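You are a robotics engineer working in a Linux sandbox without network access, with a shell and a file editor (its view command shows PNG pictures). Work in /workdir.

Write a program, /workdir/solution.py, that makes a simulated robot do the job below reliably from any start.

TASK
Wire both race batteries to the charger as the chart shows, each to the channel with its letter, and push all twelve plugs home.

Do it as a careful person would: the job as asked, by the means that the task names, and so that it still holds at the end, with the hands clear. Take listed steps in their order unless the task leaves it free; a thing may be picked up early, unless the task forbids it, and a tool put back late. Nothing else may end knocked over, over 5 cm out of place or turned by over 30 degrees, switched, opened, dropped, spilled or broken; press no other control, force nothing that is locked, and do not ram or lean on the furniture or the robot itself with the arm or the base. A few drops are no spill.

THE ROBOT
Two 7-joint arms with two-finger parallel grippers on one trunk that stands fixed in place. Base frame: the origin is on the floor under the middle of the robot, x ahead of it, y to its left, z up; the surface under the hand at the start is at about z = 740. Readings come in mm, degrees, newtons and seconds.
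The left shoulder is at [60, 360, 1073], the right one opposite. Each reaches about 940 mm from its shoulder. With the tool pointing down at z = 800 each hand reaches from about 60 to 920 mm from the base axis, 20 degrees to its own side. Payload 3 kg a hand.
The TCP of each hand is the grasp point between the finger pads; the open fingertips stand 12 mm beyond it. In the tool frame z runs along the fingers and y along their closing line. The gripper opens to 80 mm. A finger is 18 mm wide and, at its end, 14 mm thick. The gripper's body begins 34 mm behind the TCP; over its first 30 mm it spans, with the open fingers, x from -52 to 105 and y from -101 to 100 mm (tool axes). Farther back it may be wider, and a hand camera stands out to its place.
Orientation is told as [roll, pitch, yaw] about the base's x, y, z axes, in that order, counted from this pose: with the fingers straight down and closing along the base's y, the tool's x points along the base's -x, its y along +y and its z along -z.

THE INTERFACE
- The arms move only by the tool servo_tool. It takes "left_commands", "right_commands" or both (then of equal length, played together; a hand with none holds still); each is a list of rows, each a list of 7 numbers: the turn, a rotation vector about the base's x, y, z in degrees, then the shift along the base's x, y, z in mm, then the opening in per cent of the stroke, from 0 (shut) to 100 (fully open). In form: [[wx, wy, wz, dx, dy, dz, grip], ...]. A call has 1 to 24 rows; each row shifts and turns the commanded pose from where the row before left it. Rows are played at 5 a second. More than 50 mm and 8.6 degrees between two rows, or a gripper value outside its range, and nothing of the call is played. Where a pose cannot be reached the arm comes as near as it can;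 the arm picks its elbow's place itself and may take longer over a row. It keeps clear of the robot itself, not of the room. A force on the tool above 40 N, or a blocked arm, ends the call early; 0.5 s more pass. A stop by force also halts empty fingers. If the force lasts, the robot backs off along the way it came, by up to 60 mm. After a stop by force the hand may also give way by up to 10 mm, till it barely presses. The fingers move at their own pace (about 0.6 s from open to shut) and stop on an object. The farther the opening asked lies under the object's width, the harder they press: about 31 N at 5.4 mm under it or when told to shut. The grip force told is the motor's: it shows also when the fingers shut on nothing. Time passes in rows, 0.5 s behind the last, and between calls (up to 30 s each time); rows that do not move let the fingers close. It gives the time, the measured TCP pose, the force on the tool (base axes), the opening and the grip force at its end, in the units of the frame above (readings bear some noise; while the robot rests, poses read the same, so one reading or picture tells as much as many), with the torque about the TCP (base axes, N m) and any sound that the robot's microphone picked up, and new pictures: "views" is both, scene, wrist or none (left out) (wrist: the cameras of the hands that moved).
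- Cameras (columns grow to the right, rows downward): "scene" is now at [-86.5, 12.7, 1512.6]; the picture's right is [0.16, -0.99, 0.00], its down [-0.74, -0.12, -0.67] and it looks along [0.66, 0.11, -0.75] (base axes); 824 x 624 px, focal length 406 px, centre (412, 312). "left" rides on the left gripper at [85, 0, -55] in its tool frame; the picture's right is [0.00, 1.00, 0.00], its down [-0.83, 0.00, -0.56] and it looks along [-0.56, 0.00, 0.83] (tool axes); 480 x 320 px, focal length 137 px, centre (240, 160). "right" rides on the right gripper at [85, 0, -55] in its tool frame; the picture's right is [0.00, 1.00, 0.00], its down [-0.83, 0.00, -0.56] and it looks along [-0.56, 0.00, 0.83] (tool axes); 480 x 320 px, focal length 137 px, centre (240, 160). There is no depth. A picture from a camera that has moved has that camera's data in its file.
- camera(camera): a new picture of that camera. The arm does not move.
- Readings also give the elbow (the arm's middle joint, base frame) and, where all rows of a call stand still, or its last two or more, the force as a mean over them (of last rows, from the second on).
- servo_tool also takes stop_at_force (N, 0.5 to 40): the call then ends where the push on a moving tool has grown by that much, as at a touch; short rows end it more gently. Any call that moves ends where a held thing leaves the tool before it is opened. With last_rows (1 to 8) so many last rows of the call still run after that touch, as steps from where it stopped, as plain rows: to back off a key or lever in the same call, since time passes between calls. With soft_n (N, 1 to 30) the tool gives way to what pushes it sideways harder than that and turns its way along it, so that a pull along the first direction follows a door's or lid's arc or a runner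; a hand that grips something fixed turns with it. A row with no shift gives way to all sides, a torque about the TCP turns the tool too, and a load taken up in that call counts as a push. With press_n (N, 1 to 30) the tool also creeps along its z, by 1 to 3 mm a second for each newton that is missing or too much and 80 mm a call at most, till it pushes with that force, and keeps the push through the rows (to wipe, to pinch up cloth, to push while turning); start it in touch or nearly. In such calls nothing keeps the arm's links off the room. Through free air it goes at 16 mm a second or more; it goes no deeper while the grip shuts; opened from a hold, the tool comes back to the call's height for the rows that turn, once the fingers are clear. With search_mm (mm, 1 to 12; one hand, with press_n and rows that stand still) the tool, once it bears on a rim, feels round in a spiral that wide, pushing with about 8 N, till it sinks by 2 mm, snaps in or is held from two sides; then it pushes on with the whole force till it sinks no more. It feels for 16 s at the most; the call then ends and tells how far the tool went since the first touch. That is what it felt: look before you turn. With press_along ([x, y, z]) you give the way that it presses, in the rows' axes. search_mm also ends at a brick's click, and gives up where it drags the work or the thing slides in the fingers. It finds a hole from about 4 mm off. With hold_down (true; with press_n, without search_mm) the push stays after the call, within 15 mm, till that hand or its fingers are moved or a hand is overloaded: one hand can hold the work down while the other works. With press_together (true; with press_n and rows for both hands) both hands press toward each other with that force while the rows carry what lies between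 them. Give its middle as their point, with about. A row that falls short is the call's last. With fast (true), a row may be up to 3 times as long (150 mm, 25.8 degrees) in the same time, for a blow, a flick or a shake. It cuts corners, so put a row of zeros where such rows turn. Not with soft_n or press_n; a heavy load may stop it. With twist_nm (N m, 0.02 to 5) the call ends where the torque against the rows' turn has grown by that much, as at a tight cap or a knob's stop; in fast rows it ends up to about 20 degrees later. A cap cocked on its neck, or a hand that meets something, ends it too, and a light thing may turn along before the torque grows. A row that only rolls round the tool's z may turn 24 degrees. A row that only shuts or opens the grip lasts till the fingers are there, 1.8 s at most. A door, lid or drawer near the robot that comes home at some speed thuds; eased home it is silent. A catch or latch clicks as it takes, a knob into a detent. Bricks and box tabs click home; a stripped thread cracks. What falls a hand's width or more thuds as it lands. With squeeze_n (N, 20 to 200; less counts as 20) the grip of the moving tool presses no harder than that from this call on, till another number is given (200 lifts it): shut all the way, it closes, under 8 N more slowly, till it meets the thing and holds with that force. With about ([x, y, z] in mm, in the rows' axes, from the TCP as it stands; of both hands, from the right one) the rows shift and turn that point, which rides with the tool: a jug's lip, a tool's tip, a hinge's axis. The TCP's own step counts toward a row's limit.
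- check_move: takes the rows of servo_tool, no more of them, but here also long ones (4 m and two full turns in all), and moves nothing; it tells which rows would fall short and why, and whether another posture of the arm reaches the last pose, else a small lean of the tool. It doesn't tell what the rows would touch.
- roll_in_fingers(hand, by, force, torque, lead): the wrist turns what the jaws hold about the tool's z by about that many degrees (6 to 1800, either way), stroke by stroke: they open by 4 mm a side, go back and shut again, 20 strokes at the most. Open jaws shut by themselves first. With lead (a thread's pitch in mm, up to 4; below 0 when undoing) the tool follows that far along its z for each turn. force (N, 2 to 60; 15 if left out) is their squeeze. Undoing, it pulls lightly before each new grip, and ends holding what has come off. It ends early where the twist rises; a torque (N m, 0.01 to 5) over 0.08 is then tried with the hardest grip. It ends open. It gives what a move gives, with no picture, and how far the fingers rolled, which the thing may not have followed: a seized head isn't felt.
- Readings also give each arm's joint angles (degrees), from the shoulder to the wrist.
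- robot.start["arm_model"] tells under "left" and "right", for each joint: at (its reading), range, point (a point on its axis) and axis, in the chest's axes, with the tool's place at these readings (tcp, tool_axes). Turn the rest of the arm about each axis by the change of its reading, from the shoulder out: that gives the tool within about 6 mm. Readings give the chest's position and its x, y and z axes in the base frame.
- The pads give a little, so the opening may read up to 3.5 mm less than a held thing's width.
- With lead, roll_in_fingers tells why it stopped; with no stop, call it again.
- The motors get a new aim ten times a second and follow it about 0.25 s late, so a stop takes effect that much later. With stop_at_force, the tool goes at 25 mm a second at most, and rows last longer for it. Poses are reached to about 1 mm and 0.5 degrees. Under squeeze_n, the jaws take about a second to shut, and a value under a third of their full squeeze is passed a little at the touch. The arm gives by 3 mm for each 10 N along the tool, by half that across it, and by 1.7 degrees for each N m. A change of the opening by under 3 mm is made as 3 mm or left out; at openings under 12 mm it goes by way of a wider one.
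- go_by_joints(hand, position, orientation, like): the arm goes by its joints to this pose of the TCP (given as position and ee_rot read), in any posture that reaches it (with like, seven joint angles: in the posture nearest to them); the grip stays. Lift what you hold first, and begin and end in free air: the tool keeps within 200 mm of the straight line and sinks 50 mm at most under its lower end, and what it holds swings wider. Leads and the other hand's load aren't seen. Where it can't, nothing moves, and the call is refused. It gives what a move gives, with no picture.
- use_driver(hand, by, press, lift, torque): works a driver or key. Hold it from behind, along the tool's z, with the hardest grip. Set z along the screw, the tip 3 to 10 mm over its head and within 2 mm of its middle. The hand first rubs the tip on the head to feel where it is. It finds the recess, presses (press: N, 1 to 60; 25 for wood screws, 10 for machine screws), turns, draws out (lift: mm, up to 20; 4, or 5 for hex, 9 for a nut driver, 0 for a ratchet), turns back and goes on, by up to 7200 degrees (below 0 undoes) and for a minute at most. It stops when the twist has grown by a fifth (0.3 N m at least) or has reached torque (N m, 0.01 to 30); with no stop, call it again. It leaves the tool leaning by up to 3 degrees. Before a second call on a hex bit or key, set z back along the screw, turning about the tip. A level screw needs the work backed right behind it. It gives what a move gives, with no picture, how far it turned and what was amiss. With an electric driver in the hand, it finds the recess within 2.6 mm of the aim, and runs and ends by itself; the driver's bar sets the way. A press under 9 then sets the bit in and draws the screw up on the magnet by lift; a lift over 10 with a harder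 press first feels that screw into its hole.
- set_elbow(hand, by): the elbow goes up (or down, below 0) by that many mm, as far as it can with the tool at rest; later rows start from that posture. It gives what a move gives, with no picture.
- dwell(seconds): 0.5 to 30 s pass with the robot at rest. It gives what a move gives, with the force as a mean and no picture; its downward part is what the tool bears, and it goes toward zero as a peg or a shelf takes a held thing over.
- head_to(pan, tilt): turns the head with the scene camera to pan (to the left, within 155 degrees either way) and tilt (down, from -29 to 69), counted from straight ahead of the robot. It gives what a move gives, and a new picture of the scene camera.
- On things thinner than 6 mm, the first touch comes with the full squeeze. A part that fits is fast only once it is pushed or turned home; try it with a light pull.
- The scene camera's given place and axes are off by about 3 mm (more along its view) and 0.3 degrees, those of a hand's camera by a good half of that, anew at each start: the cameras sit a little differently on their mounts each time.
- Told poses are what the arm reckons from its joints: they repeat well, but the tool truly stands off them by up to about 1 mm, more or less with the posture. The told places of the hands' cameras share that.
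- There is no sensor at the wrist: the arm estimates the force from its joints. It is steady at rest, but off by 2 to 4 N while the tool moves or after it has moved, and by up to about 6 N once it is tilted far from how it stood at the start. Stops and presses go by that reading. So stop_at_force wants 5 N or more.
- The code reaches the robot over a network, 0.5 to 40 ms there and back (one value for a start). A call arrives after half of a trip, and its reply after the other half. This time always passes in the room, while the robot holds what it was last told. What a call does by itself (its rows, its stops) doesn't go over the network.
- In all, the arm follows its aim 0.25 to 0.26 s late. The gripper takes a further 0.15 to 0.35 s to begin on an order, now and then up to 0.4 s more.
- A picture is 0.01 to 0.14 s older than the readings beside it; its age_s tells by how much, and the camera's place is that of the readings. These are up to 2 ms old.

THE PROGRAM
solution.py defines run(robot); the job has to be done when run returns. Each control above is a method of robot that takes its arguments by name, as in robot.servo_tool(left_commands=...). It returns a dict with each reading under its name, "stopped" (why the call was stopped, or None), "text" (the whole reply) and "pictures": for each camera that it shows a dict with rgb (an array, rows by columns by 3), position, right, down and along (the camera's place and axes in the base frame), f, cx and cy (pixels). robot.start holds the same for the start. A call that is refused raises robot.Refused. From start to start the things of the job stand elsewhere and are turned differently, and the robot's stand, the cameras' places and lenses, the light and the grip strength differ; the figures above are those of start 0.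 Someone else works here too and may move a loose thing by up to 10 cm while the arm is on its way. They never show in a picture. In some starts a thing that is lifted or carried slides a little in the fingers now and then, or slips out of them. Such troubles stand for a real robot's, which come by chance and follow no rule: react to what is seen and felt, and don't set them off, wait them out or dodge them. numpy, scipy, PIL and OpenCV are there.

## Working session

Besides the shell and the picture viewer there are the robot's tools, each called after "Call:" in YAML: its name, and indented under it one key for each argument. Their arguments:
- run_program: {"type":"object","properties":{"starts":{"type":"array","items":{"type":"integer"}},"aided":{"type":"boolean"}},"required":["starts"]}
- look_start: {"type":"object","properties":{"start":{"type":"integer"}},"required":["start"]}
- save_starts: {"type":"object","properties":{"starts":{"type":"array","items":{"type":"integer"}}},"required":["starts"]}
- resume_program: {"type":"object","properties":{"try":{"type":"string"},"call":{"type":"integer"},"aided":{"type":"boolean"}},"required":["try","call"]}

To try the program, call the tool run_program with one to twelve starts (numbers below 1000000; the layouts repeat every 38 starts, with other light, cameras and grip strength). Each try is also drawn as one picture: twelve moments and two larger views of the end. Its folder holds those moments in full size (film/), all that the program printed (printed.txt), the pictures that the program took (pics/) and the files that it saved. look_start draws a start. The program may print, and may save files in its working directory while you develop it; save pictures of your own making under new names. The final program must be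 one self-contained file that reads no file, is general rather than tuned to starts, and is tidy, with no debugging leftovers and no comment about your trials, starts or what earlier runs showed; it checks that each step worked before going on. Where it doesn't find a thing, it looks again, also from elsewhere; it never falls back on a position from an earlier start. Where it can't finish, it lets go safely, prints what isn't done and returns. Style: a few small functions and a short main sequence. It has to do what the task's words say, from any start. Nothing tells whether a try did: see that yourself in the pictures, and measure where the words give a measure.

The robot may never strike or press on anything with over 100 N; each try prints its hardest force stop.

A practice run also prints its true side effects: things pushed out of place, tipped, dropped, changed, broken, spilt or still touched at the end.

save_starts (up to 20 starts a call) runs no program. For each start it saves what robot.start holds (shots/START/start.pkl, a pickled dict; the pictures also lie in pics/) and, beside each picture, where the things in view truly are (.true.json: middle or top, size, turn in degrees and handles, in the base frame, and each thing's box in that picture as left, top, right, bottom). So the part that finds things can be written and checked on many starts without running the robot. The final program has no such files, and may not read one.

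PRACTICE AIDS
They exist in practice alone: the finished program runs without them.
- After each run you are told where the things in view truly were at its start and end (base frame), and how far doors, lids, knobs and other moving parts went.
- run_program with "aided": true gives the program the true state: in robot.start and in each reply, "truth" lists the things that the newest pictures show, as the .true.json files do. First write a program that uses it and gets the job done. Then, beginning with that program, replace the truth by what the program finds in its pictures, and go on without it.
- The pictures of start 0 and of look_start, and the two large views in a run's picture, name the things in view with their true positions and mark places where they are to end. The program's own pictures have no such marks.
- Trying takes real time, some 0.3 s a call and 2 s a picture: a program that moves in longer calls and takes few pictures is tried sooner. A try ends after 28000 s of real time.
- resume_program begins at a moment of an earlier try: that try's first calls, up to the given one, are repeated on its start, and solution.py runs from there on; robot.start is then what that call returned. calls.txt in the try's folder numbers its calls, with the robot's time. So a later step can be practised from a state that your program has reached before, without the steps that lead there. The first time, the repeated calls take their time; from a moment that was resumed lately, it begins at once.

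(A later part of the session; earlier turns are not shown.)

```bash
cd /workdir; cat dev/p2_view.py dev/p3_plug.py
```

```text
# ---------------------------------------------------------------- pictures

class View:
    """A picture and its camera. A hand's picture also knows the tool's pose and the finger gap."""

    def __init__(self, picture, hand=None):
        self.rgb = np.asarray(picture["rgb"], np.float32)
        self.f, self.centre = picture["f"], np.array([picture["cx"], picture["cy"]]) - 0.5
        self.told = (np.array(picture["position"], float),
                     np.stack([picture["right"], picture["down"], picture["along"]], 1))
        self.at, self.axes = self.told
        self.signs = None
        if hand is not None:
            self.tcp, self.tool, self.gap = hand.at, hand.axes, hand.gap
            self.correct(hand.mount)

    def correct(self, mount):
        """Allow for the camera's shift and turn on its mount, both in the camera's own axes."""
        at, axes = self.told
        self.at = at + axes @ mount[:3]
        self.axes = axes @ Rotation.from_rotvec(mount[3:], degrees=True).as_matrix()

    def pixel(self, points):
        local = (points - self.at) @ self.axes
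        return self.centre + self.f * local[..., :2] / np.maximum(local[..., 2:], 5.0)

    def sample(self, image, points):
        """The image's values where a grid of points appears; zero outside the picture."""
        pixel = np.clip(self.pixel(points), -9, 9999).astype(np.float32)
        return cv2.remap(image, pixel[..., 0], pixel[..., 1], cv2.INTER_LINEAR)

    def cover(self, *shapes):
        """The pixels that these convex shapes hide."""
        mask = np.zeros(self.rgb.shape[:2], np.uint8)
        for points in shapes:
            cv2.fillConvexPoly(mask, cv2.convexHull(np.rint(self.pixel(points)).astype(np.int32)), 1)
        return mask > 0

    def own_hand(self, margin=2.0):
        side = self.gap / 2
        finger = np.vstack([corners((-9 - margin, side - 1, -8), (9 + margin, side + 14 + margin, 12 + margin)),
                            corners((-11, side + 3, -36), (11, side + 28, -30))])
        shapes = (finger, finger * [1, -1, 1], corners((-25, -104, -50), (23, 104, -34)))
        return self.cover(*[self.tcp + shape @ self.tool.T for shape in shapes])


def plane(frame, xs, ys):
    """A grid of points in a frame's x-y plane; rows run along x."""
    x, y = np.meshgrid(xs, ys, indexing="ij")
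    return frame.outward(np.stack([x, y, 0 * x], -1))


def spot_batteries(view, mat):
    """Rough frames of both batteries from a wide view: the nearest blue and green bars."""
    grid = plane(Frame(UP * (mat + SOCKET_HEIGHT["A"])), np.arange(300, 1000, 3), np.arange(-700, 700, 3))
    r, g, b = np.moveaxis(np.log(view.sample(view.rgb, grid) + 8), -1, 0)
    found = {}
    for letter, mask in (("A", (b - r > 0.55) & (b - g > 0.2)), ("B", (g - r > 0.5) & (g - b > 0.3))):
        labels, count = ndimage.label(ndimage.binary_closing(mask, iterations=2))
        blobs = [grid[labels == k] for k in range(1, count + 1)]
        bars = [blob.mean(0) for blob in blobs if 250 < len(blob) < 1400 and np.ptp(blob[:, 1]) > 100]
        if not bars:
            return None
        found[letter] = min(bars, key=lambda point: point[0])
    across = found["A"] - found["B"]
    if not 130 < np.linalg.norm(across) < 260:
        return None
    yaw = (np.degrees(np.arctan2(across[1], across[0])) % 180.0) - 90.0
    return {letter: Frame(Frame(point, yaw).outward([10, -16, 0]), yaw) for letter, point in found.items()}


PAINT = {"red": (160, 35, 30), "black": (20, 20, 22), "white": (178, 180, 177),
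         "A": (33, 80, 142), "B": (32, 110, 52), "charger": (36, 41, 48)}


def socket_pattern(part, colour, step):
    """How a socket looks from straight in front; columns run along the slot."""
    line = (np.arange(4 * int(19 / step)) + 0.5) * step / 4
    along, across = np.meshgrid(line - line.mean(), line - line.mean())
    radius = np.hypot(along, across)
    image = np.full(radius.shape + (3,), PAINT[part], np.float32)
    image[radius < 8.0] = PAINT["white"]
    if colour == "white":
        image[(abs(along) < 5.2) & (abs(across) < 3.0)] = PAINT["black"]
    else:
        image[(radius < 7.6) & (radius > 3.1)] = PAINT[colour]
        image[radius < 2.5] = PAINT["black"]
    return cv2.GaussianBlur(cv2.resize(image, None, fx=0.25, fy=0.25, interpolation=cv2.INTER_AREA), (0, 0), 0.6 / step)


def socket_match(view, socket, part, colour, reach, step=0.5):
    """How well a socket's pattern fits at each point of its face within reach, and those points."""
    pattern = socket_pattern(part, colour, step)
    line = np.arange(len(pattern) + 2 * int(reach / step)) * step
    along, across = np.meshgrid(line - line.mean(), line - line.mean())
    grid = socket.outward(np.stack([0 * along, along, across], -1))
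    match = cv2.matchTemplate(view.sample(view.rgb, grid), pattern, cv2.TM_CCOEFF_NORMED)
    return match, ndimage.uniform_filter(grid, (2, 2, 1))[len(pattern) // 2:, len(pattern) // 2:]


def sight_socket(view, socket, part, colour, reach):
    """The pixel of a socket's middle, or None where it is not plainly seen."""
    sight = socket.at - view.at
    if sight @ socket.axes[:, 0] < 0.33 * np.linalg.norm(sight) or np.linalg.norm(sight) > 270:
        return None
    match, grid = socket_match(view, socket, part, colour, reach)
    row, column = np.unravel_index(match.argmax(), match.shape)
    if match.max() < 0.72 or min(row, column) == 0 or max(row, column) == len(match) - 1:
        return None
    point = grid[row, column].copy()
    for (before, best, after), way in ((match[row - 1:row + 2, column], grid[1, 0] - grid[0, 0]),
                                       (match[row, column - 1:column + 2], grid[0, 1] - grid[0, 0])):
        point += way * 0.5 * (before - after) / min(before - 2 * best + after, -1e-6)
    return view.pixel(point)


def marks(bench, part):
    """The empty sockets of a part that stand out from their ground."""
    return [key for key in bench.sockets(part) if key not in bench.home and (part, key[2]) != ("charger", "black")]


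def search_part(bench, part, view, reach):
    """Move a part's frame to where its red and white sockets fit best, within reach of where it was."""
    start = bench.parts[part]
    redness = np.log(view.rgb[..., 0] + 8) - np.log(view.rgb[..., 1] + 8)
    maps = {"red": np.clip(redness / 0.6, 0, 1), "black": np.clip(1 - view.rgb.max(-1) / 80, 0, 1),
            "white": np.clip(view.rgb.min(-1) / 110, 0, 1)}
    ring = [(np.cos(a), np.sin(a)) for a in np.arange(8) * np.pi / 4]
    line = np.arange(-reach, reach + 1, 1.5)
    shifts = plane(Frame(np.zeros(3)), line, line)
    best = (-np.inf, start)
    for yaw in start.yaw + np.arange(-6, 7, 2.0):
        bench.parts[part] = Frame(start.at, yaw)
        score = 0
        for key in marks(bench, part):
            socket = bench.socket(*key)
            for (radius, weight), (c, s) in itertools.product(((6.0, 1.0), (10.5, -1.0)), ring):
                score = score + weight * view.sample(maps[key[2]], socket.outward([0, radius * c, radius * s]) + shifts)
        if np.max(score) > best[0]:
            best = (np.max(score), Frame(start.at + shifts.reshape(-1, 3)[np.argmax(score)], yaw))
    bench.parts[part] = best[1]


def fit_parts(bench, groups, views, mount=None, reach=6.0):
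    """Move each group of parts as one piece to fit its sockets in these views.

    Given a mount, fit it and the mat's height too. Returns how many sightings of each group agree with the fit.
    """
    sightings = [(view, key, sight_socket(view, bench.socket(*key), part, key[2], reach))
                 for view in views for part in bench.parts for key in marks(bench, part)]
    sightings = [sighting for sighting in sightings if sighting[2] is not None]
    before = dict(bench.parts)
    spread = np.array([12.0, 8.0, 1.5] * len(groups) + ([] if mount is None else [2, 2, 2.5, 0.25, 0.25, 0.25, 4]))
    start = np.zeros(len(spread))
    if mount is not None:
        start[-7:-1] = mount

    def misfit(values):
        rise = 0.0 if mount is None else values[-1]
        for group, (x, y, yaw) in zip(groups, values[:3 * len(groups)].reshape(-1, 3)):
            middle = np.mean([before[part].at for part in group], axis=0)
            moved = Frame(middle + [x, y, rise], yaw)
            bench.parts.update({part: Frame(moved.outward(before[part].at - middle), before[part].yaw + yaw) for part in group})
        if mount is not None:
            mount[:] = values[-7:-1]
            for view in views:
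                view.correct(mount)
        errors = [(view.pixel(bench.socket(*key).at) - pixel) / 0.4 for view, key, pixel in sightings]
        return np.concatenate(errors + [values / spread])

    errors = misfit(least_squares(misfit, start, loss="soft_l1").x)[:2 * len(sightings)].reshape(-1, 2)
    agree = [key[0] for (_, key, _), error in zip(sightings, errors) if np.linalg.norm(error) < 4]
    DEBUG.append(("fit", [(key[0][0] + key[1] + key[2][0], (0.4 * error).round(1).tolist()) for (_, key, _), error in zip(sightings, errors)]))  #dbg
    return [sum(part in group for part in agree) for group in groups]


# ---------------------------------------------------------------- finding plugs

def on_board(view, bench, low, high):
    """The pixels whose rays meet the mat's plane between these bounds."""
    rows, columns = np.indices(view.rgb.shape[:2])
    rays = np.dstack([columns - view.centre[0], rows - view.centre[1], np.full(rows.shape, view.f)]) @ view.axes.T
    points = bench.board.inward(view.at + rays * (view.at[2] - bench.mat) / np.maximum(-rays[..., 2:], 1e-3))
    return np.all((points[..., :2] > low) & (points[..., :2] < high), axis=-1)


def colour_signs(view, bench):
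    """For each plug colour and for gold, an image from -1 (not that colour) to 1; 0 where it can't be told."""
    if view.signs is None:
        log = np.log(view.rgb + 6)
        hand = view.own_hand()
        bodies = view.cover(*[box.corners() for box in bench.bodies() + bench.seated()])
        mat = on_board(view, bench, (-140, -380), (140, 380)) & ~(hand | bodies)
        log -= np.median(log[mat if mat.sum() > 500 else ~hand], axis=0)
        soft = cv2.GaussianBlur(log, (0, 0), 1.0)
        plain = ((np.ptp(soft, axis=-1) < 0.09) & (abs(soft.mean(-1)) < 0.5) & ~(hand | bodies)).astype(np.float32)
        light = cv2.GaussianBlur(plain * log.mean(-1), (0, 0), 12) / (cv2.GaussianBlur(plain, (0, 0), 12) + 0.01)
        r, g, b = np.moveaxis(log, -1, 0) - light
        tint = soft[..., 0] - soft[..., 1]
        signs = {"red": (r - g - 0.5) / 0.3,
                 "black": np.min([(9 * np.clip(tint, -0.025, 0.08) - g - 0.58) / 0.25, (-0.1 - g) / 0.12, (0.35 - r + g) / 0.1], 0),
                 "white": np.minimum((r - 0.6 * b - 0.09) / 0.09, (0.42 - np.maximum(r - b, r - g)) / 0.1),
                 "gold": np.minimum(r - b - 0.28, g - b - 0.17) / 0.15}
        view.signs = {name: np.where(hand | bodies, 0, np.clip(sign, -1, 1)).astype(np.float32)
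                      for name, sign in signs.items()}
    return view.signs


def plug_shapes(colour):
    """The convex pieces of a plug: body, tail, a stub of cable and nose."""
    ring = np.array([(0, np.cos(a), np.sin(a)) for a in np.arange(6) * np.pi / 3])
    body = corners((-PLUG_BODY, -6, -PLUG_HALF_HEIGHT), (0, 6, PLUG_HALF_HEIGHT))
    tail = np.vstack([3.8 * ring - [PLUG_BODY, 0, 0], 2.4 * ring - [PLUG_TAIL, 0, 0]])
    cable = np.vstack([1.6 * ring - [PLUG_TAIL, 0, 0], 1.6 * ring - [PLUG_TAIL + 15, 0, 0]])
    if colour == "white":
        return body, tail, cable, corners((0, -4.6, -2.7), (NOSE[colour], 4.6, 2.7))
    return body, tail, cable, np.vstack([2 * ring, 2 * ring + [NOSE[colour] - 0.5, 0, 0]])


def coverage(outline, pixels):
    """How much of each pixel lies inside the convex hull of some image points."""
    hull = cv2.convexHull(outline.astype(np.float32))[:, 0].astype(float)
    edges = np.roll(hull, -1, 0) - hull
    normals = edges[:, ::-1] * [-1, 1] / (np.linalg.norm(edges, axis=1, keepdims=True) + 1e-9)
    depth = (pixels @ normals.T - (hull * normals).sum(1)).min(1)
    return np.clip(0.5 + depth / 1.5, 0, 1)


def plug_scorer(view, bench, colour, near):
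    """A function that tells which share of a plug's outline in this view is filled with the right colours.

    A patch of the colour that is much wider than a plug scores less.
    """
    signs, shapes = colour_signs(view, bench), plug_shapes(colour)
    region = view.cover(near.outward(corners((-56, -17, -9), (24, 17, 15))))
    pixels = np.argwhere(region)[:, ::-1].astype(float)
    own, gold = signs[colour][region], signs["gold"][region]
    full = cv2.contourArea(cv2.convexHull(view.pixel(near.outward(shapes[0])).astype(np.float32))) * 1.25 + 1
    beside = near.outward(np.linspace([(-24, y, 0) for y in (-36, -14, 14, 36)], [(0, y, 0) for y in (-36, -14, 14, 36)], 12))
    spill = np.maximum(view.sample(signs[colour], beside), 0).mean(0).reshape(2, 2).min(1).max()

    def score(plug):
        body, tail, cable, nose = (coverage(view.pixel(plug.outward(points)), pixels) for points in shapes)
        rest = np.maximum(np.maximum(body, tail), 0.7 * cable)
        if colour == "white":
            return np.maximum(rest, nose) @ own / full - spill
        return (rest @ own + 2.5 * np.maximum(nose - rest, 0) @ gold) / full - spill
    return score


def fit_plug(views, bench, colour, guess):
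    """The frame near a guess in which a plug fits these views best, and its score in each of them."""
    scorers = [plug_scorer(view, bench, colour, guess) for view in views]
    stiff = 0.002 if len(views) > 1 else 0.05

    def plug_at(v):
        return swivelled(replace(guess, at=guess.at + v[:3]), 3 * v[3], 3 * v[4])

    def cost(v):
        return stiff * (np.hypot(v[2], 0.5) + np.hypot(v[4], 0.5)) - np.mean([score(plug_at(v)) for score in scorers])

    simplex = np.vstack([np.zeros(5), 2.0 * np.eye(5)])
    best = minimize(cost, np.zeros(5), method="Nelder-Mead",
                    options={"initial_simplex": simplex, "xatol": 0.1, "fatol": 1e-3, "maxfev": 300})
    plug = plug_at(best.x)
    return plug, [score(plug) for score in scorers]


def plug_guesses(view, bench, colour, centre, reach, height):
    """Frames where a plug of this colour may lie, the likeliest first."""
    line = np.arange(-reach, reach + 1, 1.5)
    grid = plane(Frame(np.r_[centre[:2], height]), line, line)
    signs = colour_signs(view, bench)
    own, gold = ((view.sample(signs[name], grid) + 1) * (view.sample(abs(signs[name]) + 1, grid) > 1) / 2
                 for name in (colour, "gold"))
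    offsets = plane(Frame(np.zeros(3)), *[np.arange(-33, 34, 1.5)] * 2)
    yaws, scores = np.arange(0, 360, 10.0), []
    for yaw in yaws:
        x, y, _ = np.moveaxis(offsets @ turn(yaw), -1, 0)
        zones = ((abs(x) < 11) & (abs(y) < 5.5), (abs(x) < 12) & (abs(abs(y) - 13) < 2.5), (abs(x + 21) < 8) & (abs(y) < 2),
                 (abs(x + 25) < 5) & (abs(abs(y) - 6.5) < 1.5), (abs(x - 27) < 4) & (abs(y) < 4), (abs(x - 19) < 6) & (abs(y) < 2))
        body, flanks, tail, neck, ahead, pin = (zone.astype(np.float32) / zone.sum() for zone in zones)
        score = cv2.filter2D(own, -1, body - 0.5 * flanks + 0.15 * (tail - neck - ahead))
        scores.append(score if colour == "white" else score + cv2.filter2D(gold, -1, 0.25 * pin))
    best, which = np.max(scores, 0), np.argmax(scores, 0)
    x, y, _ = np.moveaxis(bench.board.inward(grid), -1, 0)
    peaks = np.argwhere((best == ndimage.maximum_filter(best, 11)) & (best > 0.5) & (x > -165) & (x < 148) & (abs(y) < 430))
    peaks = sorted(map(tuple, peaks), key=lambda peak: -best[peak])[:6]
    return [Frame(grid[peak], yaws[which[peak]]) for peak in peaks]


def find_plugs(view, bench, colour, centre, reach):
    """The loose plugs of one colour that a view shows within reach of a point, each with its score."""
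    found = []
    for middle in plug_guesses(view, bench, colour, centre, reach, bench.mat + PLUG_HALF_HEIGHT):
        shoulder = PLUG_BODY / 2 - (NOSE[colour] / 3 if colour == "white" else 0)
        guesses = [Frame(Frame(middle.at, yaw).outward([shoulder, 0, 0]), yaw) for yaw in (middle.yaw, middle.yaw + 180)]
        fits = [fit_plug([view], bench, colour, guess) for guess in guesses
                if plug_scorer(view, bench, colour, guess)(guess) > -0.1]
        if fits:
            plug, (score,) = max(fits, key=lambda fit: fit[1])
            DEBUG.append(("plug", colour, plug.outward([-9.5 if colour != "white" else -12.5, 0, 0]).round(1), round(wrap(plug.yaw)), np.round([f[1][0] for f in fits], 2).tolist()))  #dbg
            if score > 0.42 and abs(bench.board.inward(plug.at)[0]) < 162 and all(np.linalg.norm(plug.at - other.at) > 9 for _, other in found):
                found.append((score, plug))
    return found
```

```bash
cd /workdir; cat dev/p4_hand.py dev/p5_plan.py
```

```text
# ---------------------------------------------------------------- moving a hand

class Hand:
    """One arm: its last readings, the pose that it was last told, and its moves."""

    def __init__(self, robot, side):
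        self.robot, self.side = robot, side
        self.sign = 1 if side == "left" else -1
        self.mount = np.zeros(6)
        self.clicked = False
        self.read(robot.start)
        self.grip, self.aim = 100.0, np.zeros(6)
        self.resync()

    def read(self, reply):
        self.at = np.array(reply[f"{self.side}_position"], float)
        self.axes = Rotation.from_euler("xyz", reply[f"{self.side}_ee_rot"], degrees=True).as_matrix() * [-1, 1, -1]
        self.gap = reply[f"{self.side}_finger_gap"]
        self.force = np.array(reply[f"{self.side}_wrist_force"], float)
        self.clicked |= "snap" in str(reply.get("heard"))
        self.clock = reply["clock"]  #dbg
        if reply.get("heard") not in (None, "snap") or (reply.get("stopped") and "as much as was asked" not in reply["stopped"]): note("  !", self.side, reply["clock"], "heard", reply.get("heard"), str(reply.get("stopped"))[11:85], self.at, self.force)  #dbg

    def resync(self):
        """Take the measured pose as the one that the next rows start from."""
        yaw, roll, pitch = Rotation.from_matrix(self.axes * [-1, 1, -1]).as_euler("ZXY", degrees=True)
        self.aim = np.r_[self.at, self.aim[3] + wrap(yaw - self.aim[3]), pitch, roll]

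    def wound(self, pose):
        """The same pose, with its yaw counted within the wrist's range."""
        middle = -60.0 * self.sign
        return np.r_[pose[:3], middle + wrap(pose[3] - middle), pose[4:]]

    def steps(self, path, pace, swing=7.0):
        poses = []
        for start, end in zip([self.aim, *path], path):
            change = end - start
            count = int(np.ceil(max(np.linalg.norm(change[:3]) / pace, np.linalg.norm(change[3:]) / swing, 0.1)))
            poses += [start + change * k / count for k in range(1, count + 1)]
        return poses

    def commands(self, poses):
        rows, at, axes = [], self.aim[:3], tool_axes(self.aim)
        for pose in poses:
            turned = Rotation.from_matrix(tool_axes(pose) @ axes.T).as_rotvec(degrees=True)
            rows.append(np.r_[turned, pose[:3] - at, self.grip].tolist())
            at, axes = pose[:3], tool_axes(pose)
        return {f"{self.side}_commands": rows}

    def reaches(self, *path):
        reply = self.robot.check_move(**self.commands(self.steps(path, 400.0, 70.0)[:24]))
        if "every row is in reach" not in reply["text"]: note("   unreachable", reply["text"][:110])  #dbg
        return "every row is in reach" in reply["text"]

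    def play(self, poses, **options):
        """Go through these poses, one to a row. Returns whether nothing stopped the hand."""
        for first in range(0, len(poses), 24):
            part = poses[first:first + 24]
            reply = self.robot.servo_tool(**self.commands(part), **options)
            self.read(reply)
            self.aim = part[-1]
            off = np.degrees(Rotation.from_matrix(self.axes @ tool_axes(self.aim).T).magnitude())
            if reply["stopped"] or "press_n" in options or np.linalg.norm(self.at - self.aim[:3]) > 14 or off > 5:
                if not reply["stopped"] and "press_n" not in options: note("   short", self.aim, self.at, round(off, 1))  #dbg
                self.resync()
                return False
        return True

    def move(self, *path, pace=40.0):
        if not self.play(self.steps(path, pace)):
            raise Trouble(f"the {self.side} hand was stopped on its way")

    def settle(self, pose):
        """Go to a pose and take out what the arm misses it by."""
        self.move(pose, pace=20.0)
        if np.linalg.norm(pose[:3] - self.at) > 0.4:
            self.move(shifted(self.aim, pose[:3] - self.at))

    def feel(self, shift, force, pace=3.0):
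        """Shift the tool slowly till it meets this force. Returns whether it went the whole way."""
        return self.play(self.steps([shifted(self.aim, shift)], pace), stop_at_force=force)

    def press(self, direction, force, **options):
        self.play([self.aim] * 3, press_n=force, press_along=[float(part) for part in direction], **options)

    def jaws(self, gap):
        self.grip = gap / 0.8
        self.play([self.aim])

    def look(self):
        self.play([self.aim])
        return View(self.robot.camera(camera=self.side)["pictures"][self.side], self)

    def rise(self, height):
        """Go up to a height in free air. Where a lead catches the hand, slip out of it sideways."""
        for heading in (90, 180, -90, 0):
            if self.aim[2] > height - 1 or self.feel(UP * (height - self.aim[2]), 9.0, pace=5.0):
                return self.resync()
            note("   caught", self.clock, self.at, self.force)  #dbg
            self.feel(-12 * UP, 9.0, pace=5.0)
            self.feel(45 * turn(heading * self.sign)[:, 0], 9.0, pace=5.0)
        raise Trouble(f"the {self.side} hand is caught")

    def travel(self, pose, height, pace=40.0):
        """Go to a pose by way of a safe height."""
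        self.move(*self.route(self.aim, pose, height), pace=pace)

    @staticmethod
    def route(start, end, height):
        return [raised(start, height), raised(end, height), end]


# ---------------------------------------------------------------- choosing grasps

RELEASE_GAP = 19.0
RAISED = 14.0  # a plug whose axis is higher above the mat than this lies on something


@dataclass(frozen=True)
class Grasp:
    """How the fingers take a plug.

    They lean toward its tip, and with flip the camera is at the tip's end. Where room is short,
    they are rolled about the plug's axis, skewed about the upright or set farther back.
    """
    lean: float
    flip: bool = False
    roll: float = 0.0
    skew: float = 0.0
    back: float = 0.0

    @property
    def gap(self):
        return 24.0 + abs(self.skew) / 4

    def pose(self, plug):
        plug = swivelled(plug, self.skew)
        sin, cos, tilt = np.sin(np.radians(self.lean)), np.cos(np.radians(self.lean)), np.tan(np.radians(self.roll))
        height = 12 * cos + 9 * abs(sin) + (self.gap / 2 + 14) * abs(tilt) + 1.0 - PLUG_HALF_HEIGHT
        at = plug.outward([-3.5 - self.back - 12 * max(sin, 0) - 9 * cos, -height * tilt, height])
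        if self.flip:
            return np.r_[at, plug.yaw + 180, self.lean - plug.pitch, -self.roll]
        return np.r_[at, plug.yaw, plug.pitch - self.lean, self.roll]

    def pick(self, hand, plug):
        return hand.wound(self.pose(plug))


@dataclass
class Plan:
    """A grasp and the pose that it brings the plug to: home in its socket or, as a detour, on a better place of the mat."""
    grasp: Grasp
    goal: np.ndarray
    detour: bool = False


CHARGER_GRASPS = [Grasp(0), Grasp(15), Grasp(0, True)]
BATTERY_GRASPS = [Grasp(20), Grasp(15), Grasp(25), Grasp(31, back=1), Grasp(28, back=3), Grasp(45, True)]
DETOUR_GRASPS = [Grasp(*choice) for choice in itertools.product((0, 15, 30, -15), (False, True), (0, -8, 8), (0, -15, 15, -30, 30))
                 if not (choice[2] and abs(choice[3]) > 15)]


def room(poses, gap, obstacles, clutter=()):
    """How much room the hand has to spare in these poses; below zero it is too tight."""
    if clearance(finger_points(gap), poses, [*obstacles, *clutter]) < 0.3:
        return -1.0
    return min(clearance(HAND_BODY, poses, obstacles) - 3.0, clearance(HAND_BODY, poses, clutter) * 3, 6.0)


def room_to_pick(hand, bench, grasp, plug, clutter):
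    pick = grasp.pick(hand, plug)
    return room([pick], grasp.gap, bench.obstacles(), clutter) if -203 < hand.sign * pick[3] < 100 else -1.0


def seat_poses(hand, bench, key, grasp, facing, rolled=False):
    """The poses in which a grasp has a plug home in its socket.

    At a battery, roomy ones come first in which the hand lies about this many degrees from straight ahead of the plug.
    """
    socket, obstacles = bench.socket(*key), bench.obstacles()
    if key[0] == "charger":
        poses = {facing: hand.wound(grasp.pose(socket))}
    else:
        sides = range(60, 181, 15) if key[2] != "white" else [180] if rolled else [90]
        poses = {side: grasp.pose(Frame(socket.at, socket.yaw - 90 + hand.sign * side, 87.0)) for side in sides}
    seats = []
    for side, pose in poses.items():
        pose[3] -= 180 * (1 + hand.sign) * (grasp.flip and key[0] != "charger")
        near = shifted(pose, -4.5 * socket.axes[:, 0])
        if (spare := room([near, backed(near, 12)], RELEASE_GAP, obstacles)) >= 0:
            seats.append((abs(side - facing) / 20 - spare, pose))
    return [pose for _, pose in sorted(seats, key=lambda seat: seat[0])]


def free_places(hand, bench, key, clutter):
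    """Places on the mat that a plug could be brought to, the most open first."""
    board, solids = bench.board, bench.bodies() + clutter
    spots = np.array(list(itertools.product(range(-100, 131, 10), range(170, 301, 10), range(-120, 121, 15))), float)
    spots = spots[np.argsort(abs(spots - [10, 205, 5]) @ [0.5, 1, 1])] * [1, hand.sign, hand.sign]
    if key[0] != "charger":
        tether = board.inward(bench.socket("charger", *key[1:]).at)
        spots = spots[np.linalg.norm(spots[:, :2] - tether[:2], axis=1) < CABLE_REACH]
    line = np.linspace([-50, 0, 0], [20, 0, 0], 8)
    for x, y, yaw in spots:
        place = Frame(board.outward([x, y, PLUG_HALF_HEIGHT]), board.yaw + yaw)
        if min(box.distance(place.outward(line)).min() for box in solids) > 12:
            yield place


def plans(hand, bench, key, plug, clutter, facing):
    """Ways to bring a plug from where it lies toward its socket, the simplest first."""
    seats = {grasp: seat_poses(hand, bench, key, grasp, facing)[:2]
             for grasp in (CHARGER_GRASPS if key[0] == "charger" else BATTERY_GRASPS)}
    grasps = [grasp for grasp in seats if seats[grasp]]
    if plug.at[2] < bench.mat + RAISED:
        for skew, grasp in itertools.product((0, -10, 10), grasps):
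            if room_to_pick(hand, bench, replace(grasp, skew=skew), plug, clutter) >= 1:
                yield from (Plan(replace(grasp, skew=skew), seat) for seat in seats[grasp])
    firsts = [(abs(first.roll) / 4 + first.skew ** 2 / 100 + abs(first.lean - 5) / 20 + 3 * first.flip - spare, first)
              for first in DETOUR_GRASPS if (spare := room_to_pick(hand, bench, first, plug, clutter)) >= 0]
    firsts = [first for _, first in sorted(firsts, key=lambda pair: pair[0])]
    places = (place for place in free_places(hand, bench, key, clutter) if np.linalg.norm(place.at - plug.at) > 12
              and any(room_to_pick(hand, bench, grasp, place, clutter) >= 3 for grasp in grasps if not grasp.flip))
    for place in itertools.islice(places, 3 if firsts else 0):
        fitting = (first for first in firsts if room_to_pick(hand, bench, replace(first, skew=0), place, clutter) >= 0)
        for first in itertools.islice(fitting, 3):
            yield Plan(first, replace(first, skew=0).pick(hand, place), detour=True)


def choose_plan(hand, bench, key, plug, clutter, facing):
    """The first plan whose poses the arm can reach."""
    for plan in itertools.islice(plans(hand, bench, key, plug, clutter, facing), 30):
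        pick = plan.grasp.pick(hand, plug)
        if hand.reaches(*hand.route(hand.aim, pick, bench.safe), *hand.route(pick, plan.goal, bench.safe)):
            return plan
    raise Trouble("the plug lies where it cannot be gripped")
```

```bash
cd /workdir; cat dev/p6_task.py dev/dbg.py dev/opts.py dev/build.py
```

```text
# ---------------------------------------------------------------- looking

SURVEY = [(-60, 10, 95, 0, 0), (-50, 40, 75, 60, 0), (-40, 55, 65, 0, -20), (-25, 75, 60, 0, 0), (-50, 95, 75, -70, 0)]
OUTLOOKS = [(0, 170, 125, -90, 20), (-50, 150, 125, 0, 20), (10, 270, 125, -90, 20), (40, 200, 125, 0, 10),
            (-20, 60, 125, -90, 25), (-130, 150, 125, -60, 25)]


def board_pose(hand, bench, x, y, z, yaw, pitch):
    """A pose given for the left hand in the board's frame, mirrored for the right."""
    return np.r_[bench.board.outward([x, hand.sign * y, z]), bench.board.yaw + hand.sign * yaw, pitch, 0]


def park(hand):
    hand.travel(np.array([520.0, 430.0 * hand.sign, TABLE_HEIGHT + 220, -30.0 * hand.sign, 0, 0]), TABLE_HEIGHT + 170)


def find_bench(robot, home):
    for pan, tilt in ((0, 45), (20, 45), (-20, 45), (0, 35), (0, 58)):
        view = View(robot.head_to(pan=pan, tilt=tilt)["pictures"]["scene"])
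        batteries = spot_batteries(view, TABLE_HEIGHT + BOARD_THICKNESS)
        if batteries:
            bench = Bench(batteries, home)
            bench.parts["charger"] = Frame(bench.board.outward([33, 0, SOCKET_HEIGHT["charger"]]), bench.board.yaw)
            return bench
    raise Trouble("the batteries are not to be seen")


def survey(hand, bench):
    """Measure the batteries and the charger with this hand's camera, and the camera's place on the hand."""
    hand.grip, views = 100.0, []
    groups = [[part] for part in bench.parts]
    for pose in SURVEY:
        hand.travel(board_pose(hand, bench, *pose), 0 if views else bench.safe)
        views.append(hand.look())
        if len(views) == 1:
            for part in bench.parts:
                search_part(bench, part, views[0], 32 if part == "charger" else 20)
    fit_parts(bench, groups, views, hand.mount, reach=8.0)
    seen = fit_parts(bench, groups, views, hand.mount, reach=4.0)
    note("survey", hand.clock, seen, hand.mount.round(2), {k: (v.at.round(1).tolist(), round(v.yaw, 1)) for k, v in bench.parts.items()})  #dbg
    if min(seen) < 2:
        raise Trouble("the sockets are not plainly seen")


def follow_board(hand, bench, key):
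    """Look at the sockets again, as pushes may have shifted the board or a battery in its tray."""
    hand.grip = 100.0
    y = hand.sign * bench.board.inward(bench.socket(*key).at)[1]
    hand.travel(board_pose(hand, bench, -25, y, 125, 0, 0), bench.safe)
    view, before, was = hand.look(), dict(bench.parts), bench.socket(*key).at
    for reach in (6.0, 16.0):
        (seen,) = fit_parts(bench, [list(before)], [view], reach=reach)
        if seen > 1:
            break
    if key[0] != "charger":
        fit_parts(bench, [[key[0]]], [view], reach=4.0)
    note("follow", hand.clock, seen, (bench.socket(*key).at - was).round(1), round(bench.parts[key[0]].yaw - before[key[0]].yaw, 1))  #dbg
    if np.linalg.norm(bench.socket(*key).at - was) < 0.8:
        bench.parts = before
    show(view, {}, hand)  #dbg


def locate(hand, bench, key):
    """A loose plug of this socket's colour, the view that shows it, and boxes round the other loose plugs."""
    colour = key[2]
    hand.grip = 100.0
    for outlook in OUTLOOKS:
        hand.travel(board_pose(hand, bench, *outlook), bench.safe)
        view = hand.look()
        centre = bench.board.outward([-20, hand.sign * 160, 0])
        loose = {name: find_plugs(view, bench, name, centre, 240) for name in COLOURS}
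        show(view, loose, hand)  #dbg
        count = sum((part, *key[1:]) not in bench.home for part in (key[1], "charger"))
        plugs = [plug for _, plug in sorted(loose[colour], key=lambda found: -found[0])][:count]
        if len(plugs) == 2 and hand.sign * plugs[0].inward(plugs[1].at)[1] < 0:
            plugs.reverse()
        if plugs:
            return plugs[0], view, [plug_box(plug, name) for name in COLOURS for _, plug in loose[name] if plug is not plugs[0]]
    raise Trouble(f"no loose {colour} plug is to be seen")


# ---------------------------------------------------------------- gripping plugs

def check_held(hand, widest=12.8):
    if not 8.5 < hand.gap < widest:
        raise Trouble(f"the fingers do not hold the plug squarely (gap {hand.gap} mm)")


def straddle(hand, bench, colour, plug, view, grasp):
    """Look at a plug again from close by and set the open fingers astride it. Returns where it lies."""
    hand.grip = 55.0
    hand.travel(shifted(grasp.pick(hand, plug), 50 * UP), bench.safe)
    close = hand.look()
    plug, scores = fit_plug([view, close], bench, colour, plug)
    show(close, {colour: [(scores[1], plug)]}, hand)  #dbg
    if scores[1] < 0.4:
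        raise Trouble("the plug is not where it was seen")
    if plug.at[2] < bench.mat + RAISED:
        plug = swivelled(plug, 0, -plug.pitch)
        plug.at[2] = bench.mat + PLUG_HALF_HEIGHT
    pick = grasp.pick(hand, plug)
    hand.grip = grasp.gap / 0.8
    hand.settle(shifted(pick, 14 * UP))
    hand.feel(-14 * UP, 8.0, pace=3.0)
    if hand.at[2] > pick[2] + 5:
        raise Trouble("a finger has come down on something")
    return plug


def lay_down(hand, bench, pose):
    """Set what the fingers hold on the mat, with the tool in this pose."""
    hand.travel(shifted(pose, 10 * UP), bench.mat + (45 if hand.aim[2] < bench.mat + 30 else 90), pace=20.0)
    hand.feel(-10 * UP, 6.0, pace=3.0)


def grip(hand, plug, grasp):
    """Close on the plug between the fingers. Returns by how much the tool misses the grasp, in its own axes."""
    hand.jaws(0)
    if hand.gap > 11.7:
        note("   regrip", hand.gap)  #dbg
        hand.jaws(hand.gap + 4)
        hand.jaws(0)
    check_held(hand)
    miss = (hand.at - grasp.pose(plug)[:3]) @ hand.axes * [1, 0, 1]
    note("   gripped", hand.clock, hand.gap, miss.round(1))  #dbg
    return miss


# ---------------------------------------------------------------- seating plugs

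def stand_by(helper, bench, key):
    """Wait over the charger's top, as near to this socket as leaves room for the other hand."""
    charger = bench.parts["charger"]
    y = np.clip(CHANNEL_SOCKETS[key[1]][key[2]] + 128 * helper.sign, -100, 100)
    helper.grip = 0.0
    helper.travel(np.r_[charger.outward([40, y, CHARGER_BOX[1][2] + 24]), charger.yaw - 90 * helper.sign, -45, 0], bench.safe + 20)


@contextmanager
def held_down(helper):
    """While this lasts, the waiting hand bears on the charger so that the pushes do not slide it away."""
    if helper is None:
        yield
        return
    rest = helper.force
    if helper.feel(-16 * UP, 5.0, pace=1.5):
        raise Trouble("the charger's top was not felt")
    for depth in (6, 2, 2, 2):
        helper.play(helper.steps([shifted(helper.aim, -depth * UP)], 1.0))
        if (helper.force - rest) @ UP > 13:
            break
    note("   hold", helper.clock, helper.force - rest)  #dbg
    try:
        yield
    finally:
        helper.play([shifted(helper.aim, 10 * UP), shifted(helper.aim, 25 * UP)])
        helper.resync()


def push_in(hand, axis, rest, end):
    """Push a plug that is in its socket on, in steps that give way sideways, till it clicks or the tool is at the end."""
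    for _ in range(16):
        load = hand.force - rest
        if hand.clicked or -load @ axis > 27 or (hand.at - end) @ axis > 0:
            break
        side = load - (load @ axis) * axis
        hand.play([shifted(hand.aim, 1.5 * axis + 0.12 * side * max(1 - 3 / (np.linalg.norm(side) + 0.1), 0))])
        note("     step", (hand.at - end + 5 * axis).round(1), (hand.force - rest).round(1))  #dbg
    hand.move(shifted(hand.aim, hand.at - hand.aim[:3]))


def push_home(hand, axis, nose, seat):
    """Push the held plug along the axis till it clicks. If it does not, draw it out again."""
    def depth():
        return (hand.at - seat[:3]) @ axis + nose

    hand.clicked = False
    for search in (5.0, 8.0):
        rest = hand.force
        hand.feel((nose - depth()) * axis, 9.0, pace=1.2)
        touch = depth()
        note("   entered", hand.clock, "depth", round(depth(), 1), (hand.at - seat[:3]).round(1))  #dbg
        if not hand.clicked and (touch < 2.8 or search > 5):
            hand.press(axis, 9.0, search_mm=search)
            note("   searched", hand.clock, "depth", round(depth(), 1), (hand.at - seat[:3]).round(1), (hand.force - rest).round(1))  #dbg
        if depth() > min(touch + 2, 2.8):
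            push_in(hand, axis, rest, seat[:3] + 5 * axis)
        note("   pushed", hand.clock, hand.clicked, (hand.at - seat[:3]).round(1), hand.gap)  #dbg
        if hand.clicked:
            return True
        spy(hand, None, seat)  #dbg
        hand.move(shifted(hand.aim, hand.at - hand.aim[:3] - (max(depth(), 0) + 6) * axis), pace=3.0)
        spy(hand, None, seat)  #dbg
        if hand.gap < 8.5:
            break
        hand.settle(shifted(seat, -(nose + 6) * axis))
    return False


def insert(hand, helper, bench, key, seat):
    """Carry the held plug to its socket and push it home. Returns whether it clicked."""
    axis, nose = bench.socket(*key).axes[:, 0], NOSE[key[2]]
    before = shifted(seat, -(nose + 6) * axis)
    over = shifted(before, 45 * UP - 6 * axis)
    lifted = raised(hand.aim, bench.mat + 85)
    ahead = max(bench.board.inward(lifted[:3])[0] + 30, 0) if key[0] == "charger" else 0
    hand.move(lifted, shifted(lifted, -ahead * bench.board.axes[:, 0]), over, pace=25.0)
    check_held(hand)
    hand.move(shifted(before, -6 * axis), pace=15.0)
    hand.settle(before)
    check_held(hand)
    spy(hand, key, seat)  #dbg
    with held_down(helper):
        return push_home(hand, axis, nose, seat)


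def let_go(hand, bench):
    hand.jaws(RELEASE_GAP)
    hand.feel(-(25 if abs(hand.aim[4]) < 30 else 60) * hand.axes[:, 2], 9.0, pace=5.0)
    hand.rise(bench.safe)


def try_plug(hand, helper, bench, key, facing):
    """Find a plug, grip it and put it home, or else on a better place; if it does not go home, lay it down again."""
    colour = key[2]
    plug, view, clutter = locate(hand, bench, key)
    plan = choose_plan(hand, bench, key, plug, clutter, facing)
    note("plan", key, tuple(plan.grasp.__dict__.values()), bench.board.inward(plan.goal[:3]).round(), plan.goal[3:].round(), plan.detour)  #dbg
    plug = straddle(hand, bench, colour, plug, view, plan.grasp)
    if plan.detour:
        hand.jaws(0)
        check_held(hand, widest=24.0)
        lay_down(hand, bench, plan.goal)
        return
    miss = grip(hand, plug, plan.grasp)
    pick, seats = hand.aim, [plan.goal]
    if key[0] != "charger" and colour == "white" and hand.gap < 10.5:
        seats = seat_poses(hand, bench, key, replace(plan.grasp, skew=0), facing, rolled=True) + seats
    try:
        if not any(insert(hand, helper, bench, key, shifted(seat, tool_axes(seat) @ miss)) for seat in seats):
            raise Trouble("the plug did not click home")
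    except Trouble:
        if hand.gap > 1.5:
            lay_down(hand, bench, pick)
        raise
    bench.home.add(key)
    let_go(hand, bench)


def connect(hand, helper, bench, key):
    shaken = bool(bench.home)
    for facing in (90, 90, 135, 135, 180, 90)[:OPT.get("tries", 6)]:
        try:
            if shaken:
                follow_board(hand, bench, key)
            if helper:
                stand_by(helper, bench, key)
            try_plug(hand, helper, bench, key, facing)
            shaken = False
        except Trouble as trouble:
            print(f"{key[2]} plug of {key[1]}: {trouble}")
            shaken = True
        if key in bench.home:
            return
        hand.jaws(26)
        hand.rise(bench.safe)


ORDER = {"A": ("white", "black", "red"), "B": ("red", "white", "black")}


def run(robot):
    hands, home = {"A": Hand(robot, "left"), "B": Hand(robot, "right")}, set()
    for hand in hands.values():
        park(hand)
    rough = find_bench(robot, home)
    benches = {letter: Bench(rough.parts, home) for letter in "AB"}
    for letter in "BA":
        if letter not in OPT.get("sides", "AB"): continue  #dbg
        STATE["bench"] = benches[letter]  #dbg
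        survey(hands[letter], benches[letter])
        park(hands[letter])
    for letter, other in ("AB", "BA"):
        if letter not in OPT.get("sides", "AB"): continue  #dbg
        STATE["bench"] = benches[letter]  #dbg
        for colour in OPT.get(letter, ORDER[letter]):
            connect(hands[letter], hands[other], benches[letter], ("charger", letter, colour))
            park(hands[other])
            if ("charger", letter, colour) in home:
                connect(hands[letter], None, benches[letter], (letter, letter, colour))
        follow_board(hands[letter], benches[letter], (letter, letter, "white"))  #dbg
        park(hands[letter])
    print("home:", len(home), "missing:", [key for part in rough.parts for key in rough.sockets(part) if key not in home])


# ---------------------------------------------------------------- development aids
import pickle
from PIL import Image
np.set_printoptions(suppress=True, precision=1, linewidth=250)
DEBUG, OPT, COUNT, STATE = [], {}, [0], {}
def note(*a): print(*a, flush=True)
def show(view, loose, hand):
    s = 2; im = cv2.resize(view.rgb.astype('u1'), None, fx=s, fy=s, interpolation=cv2.INTER_CUBIC)
    truth = [t for t in STATE.get('truth') or [] if t['name'].endswith('plug')]
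    out = []
    for colour, found in loose.items():
        for score, p in found:
            for pts in plug_shapes(colour):
                h = cv2.convexHull((((view.pixel(p.outward(pts)) + .5) * s - .5) * 16).astype(np.int32)); cv2.polylines(im, [h], True, (0, 255, 255), 1, cv2.LINE_AA, 4)
            c = p.outward([-9.5 if colour != 'white' else -12.5, 0, 0]); rel = STATE['bench'].board.inward(c)
            txt = '%s %.2f (%.0f %.0f %.0f) h%.0f p%.0f' % (colour[0], score, *rel, wrap(p.yaw), p.pitch)
            T = [t for t in truth if colour in t['name']]
            if T:
                t = min(T, key=lambda t: np.linalg.norm(c - t['centre'])); e = c - t['centre']
                txt += ' e(%.0f %.0f %.0f)' % tuple(e)
            out.append(txt)
    COUNT[0] += 1; note('  see#%d' % COUNT[0], hand.clock, ' | '.join(out))
    Image.fromarray(im).save('see%03d.jpg' % COUNT[0], quality=85)
    v = View.__new__(View); v.__dict__.update(view.__dict__); v.rgb = view.rgb.astype('u1'); v.signs = None
    b = STATE['bench']
    pickle.dump(dict(view=v.__dict__, parts={k: (f.at, f.yaw) for k, f in b.parts.items()}, home=set(b.home), sign=hand.sign, truth=truth, all=STATE.get('truth')), open('see%03d.pkl' % COUNT[0], 'wb'))
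    DEBUG.clear()
class Spy:
    def __init__(s, robot): s.r = robot; s.start = robot.start; s.Refused = robot.Refused
    def __getattr__(s, name):
        def call(**k):
            r = getattr(s.r, name)(**k)
            if name == 'camera': STATE['truth'] = r.get('truth')
            return r
        return call
def spy(hand, key, seat):
    """picture from the hand and truth of the held plug against its socket"""
    key = STATE['key'] = key or STATE['key']
    view = View(hand.robot.camera(camera=hand.side)["pictures"][hand.side], hand); show(view, {}, hand)
    T = [t for t in STATE.get('truth') or [] if t['name'] == key[2] + ' plug']
    if T:
        want = STATE['bench'].socket(*key).outward([-9.5 if key[2] != 'white' else -12.5, 0, 0]) + hand.at - seat[:3]
        t = min(T, key=lambda t: np.linalg.norm(want - t['centre']))
        note('   held: truth-want', (t['centre'] - want).round(0), 'tilt', t.get('tilt'), 'yaw', t.get('yaw'))
_run = run
def run(robot):
    key = tuple(robot.start['left_position']) + tuple(robot.start['right_position'])
    for k, o in OPTIONS:
        if k is None or np.abs(np.subtract(k, key)).max() < 0.6: OPT.update(o)
    note('options', OPT)
    _run(Spy(robot))
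    print(' ' * 1500)
OPTS={k:{'sides':'A' if k%2 else 'B','tries':3} for k in range(1,13)}
"""python3 dev/build.py [final] ; options per start from dev/opts.py"""
import sys,glob,pickle,re
src=''.join(open(f).read() for f in sorted(glob.glob('/workdir/dev/p[1-9]_*.py')))
if sys.argv[1:]==['final']:
    src=''.join(l for l in src.splitlines(True) if '#dbg' not in l)
else:
    ns={}; exec(open('/workdir/dev/opts.py').read(),ns); O=[]
    for k,o in ns['OPTS'].items():
        if k is None: O.append((None,o)); continue
        s=pickle.load(open(f'/workdir/shots/{k%38}/start.pkl','rb')); O.append((tuple(s['left_position'])+tuple(s['right_position']),o))
    src+=open('/workdir/dev/dbg.py').read()+'OPTIONS = %r\n'%O
compile(src,'solution.py','exec'); open('/workdir/solution.py','w').write(src); print(len(src.splitlines()),'lines')
```

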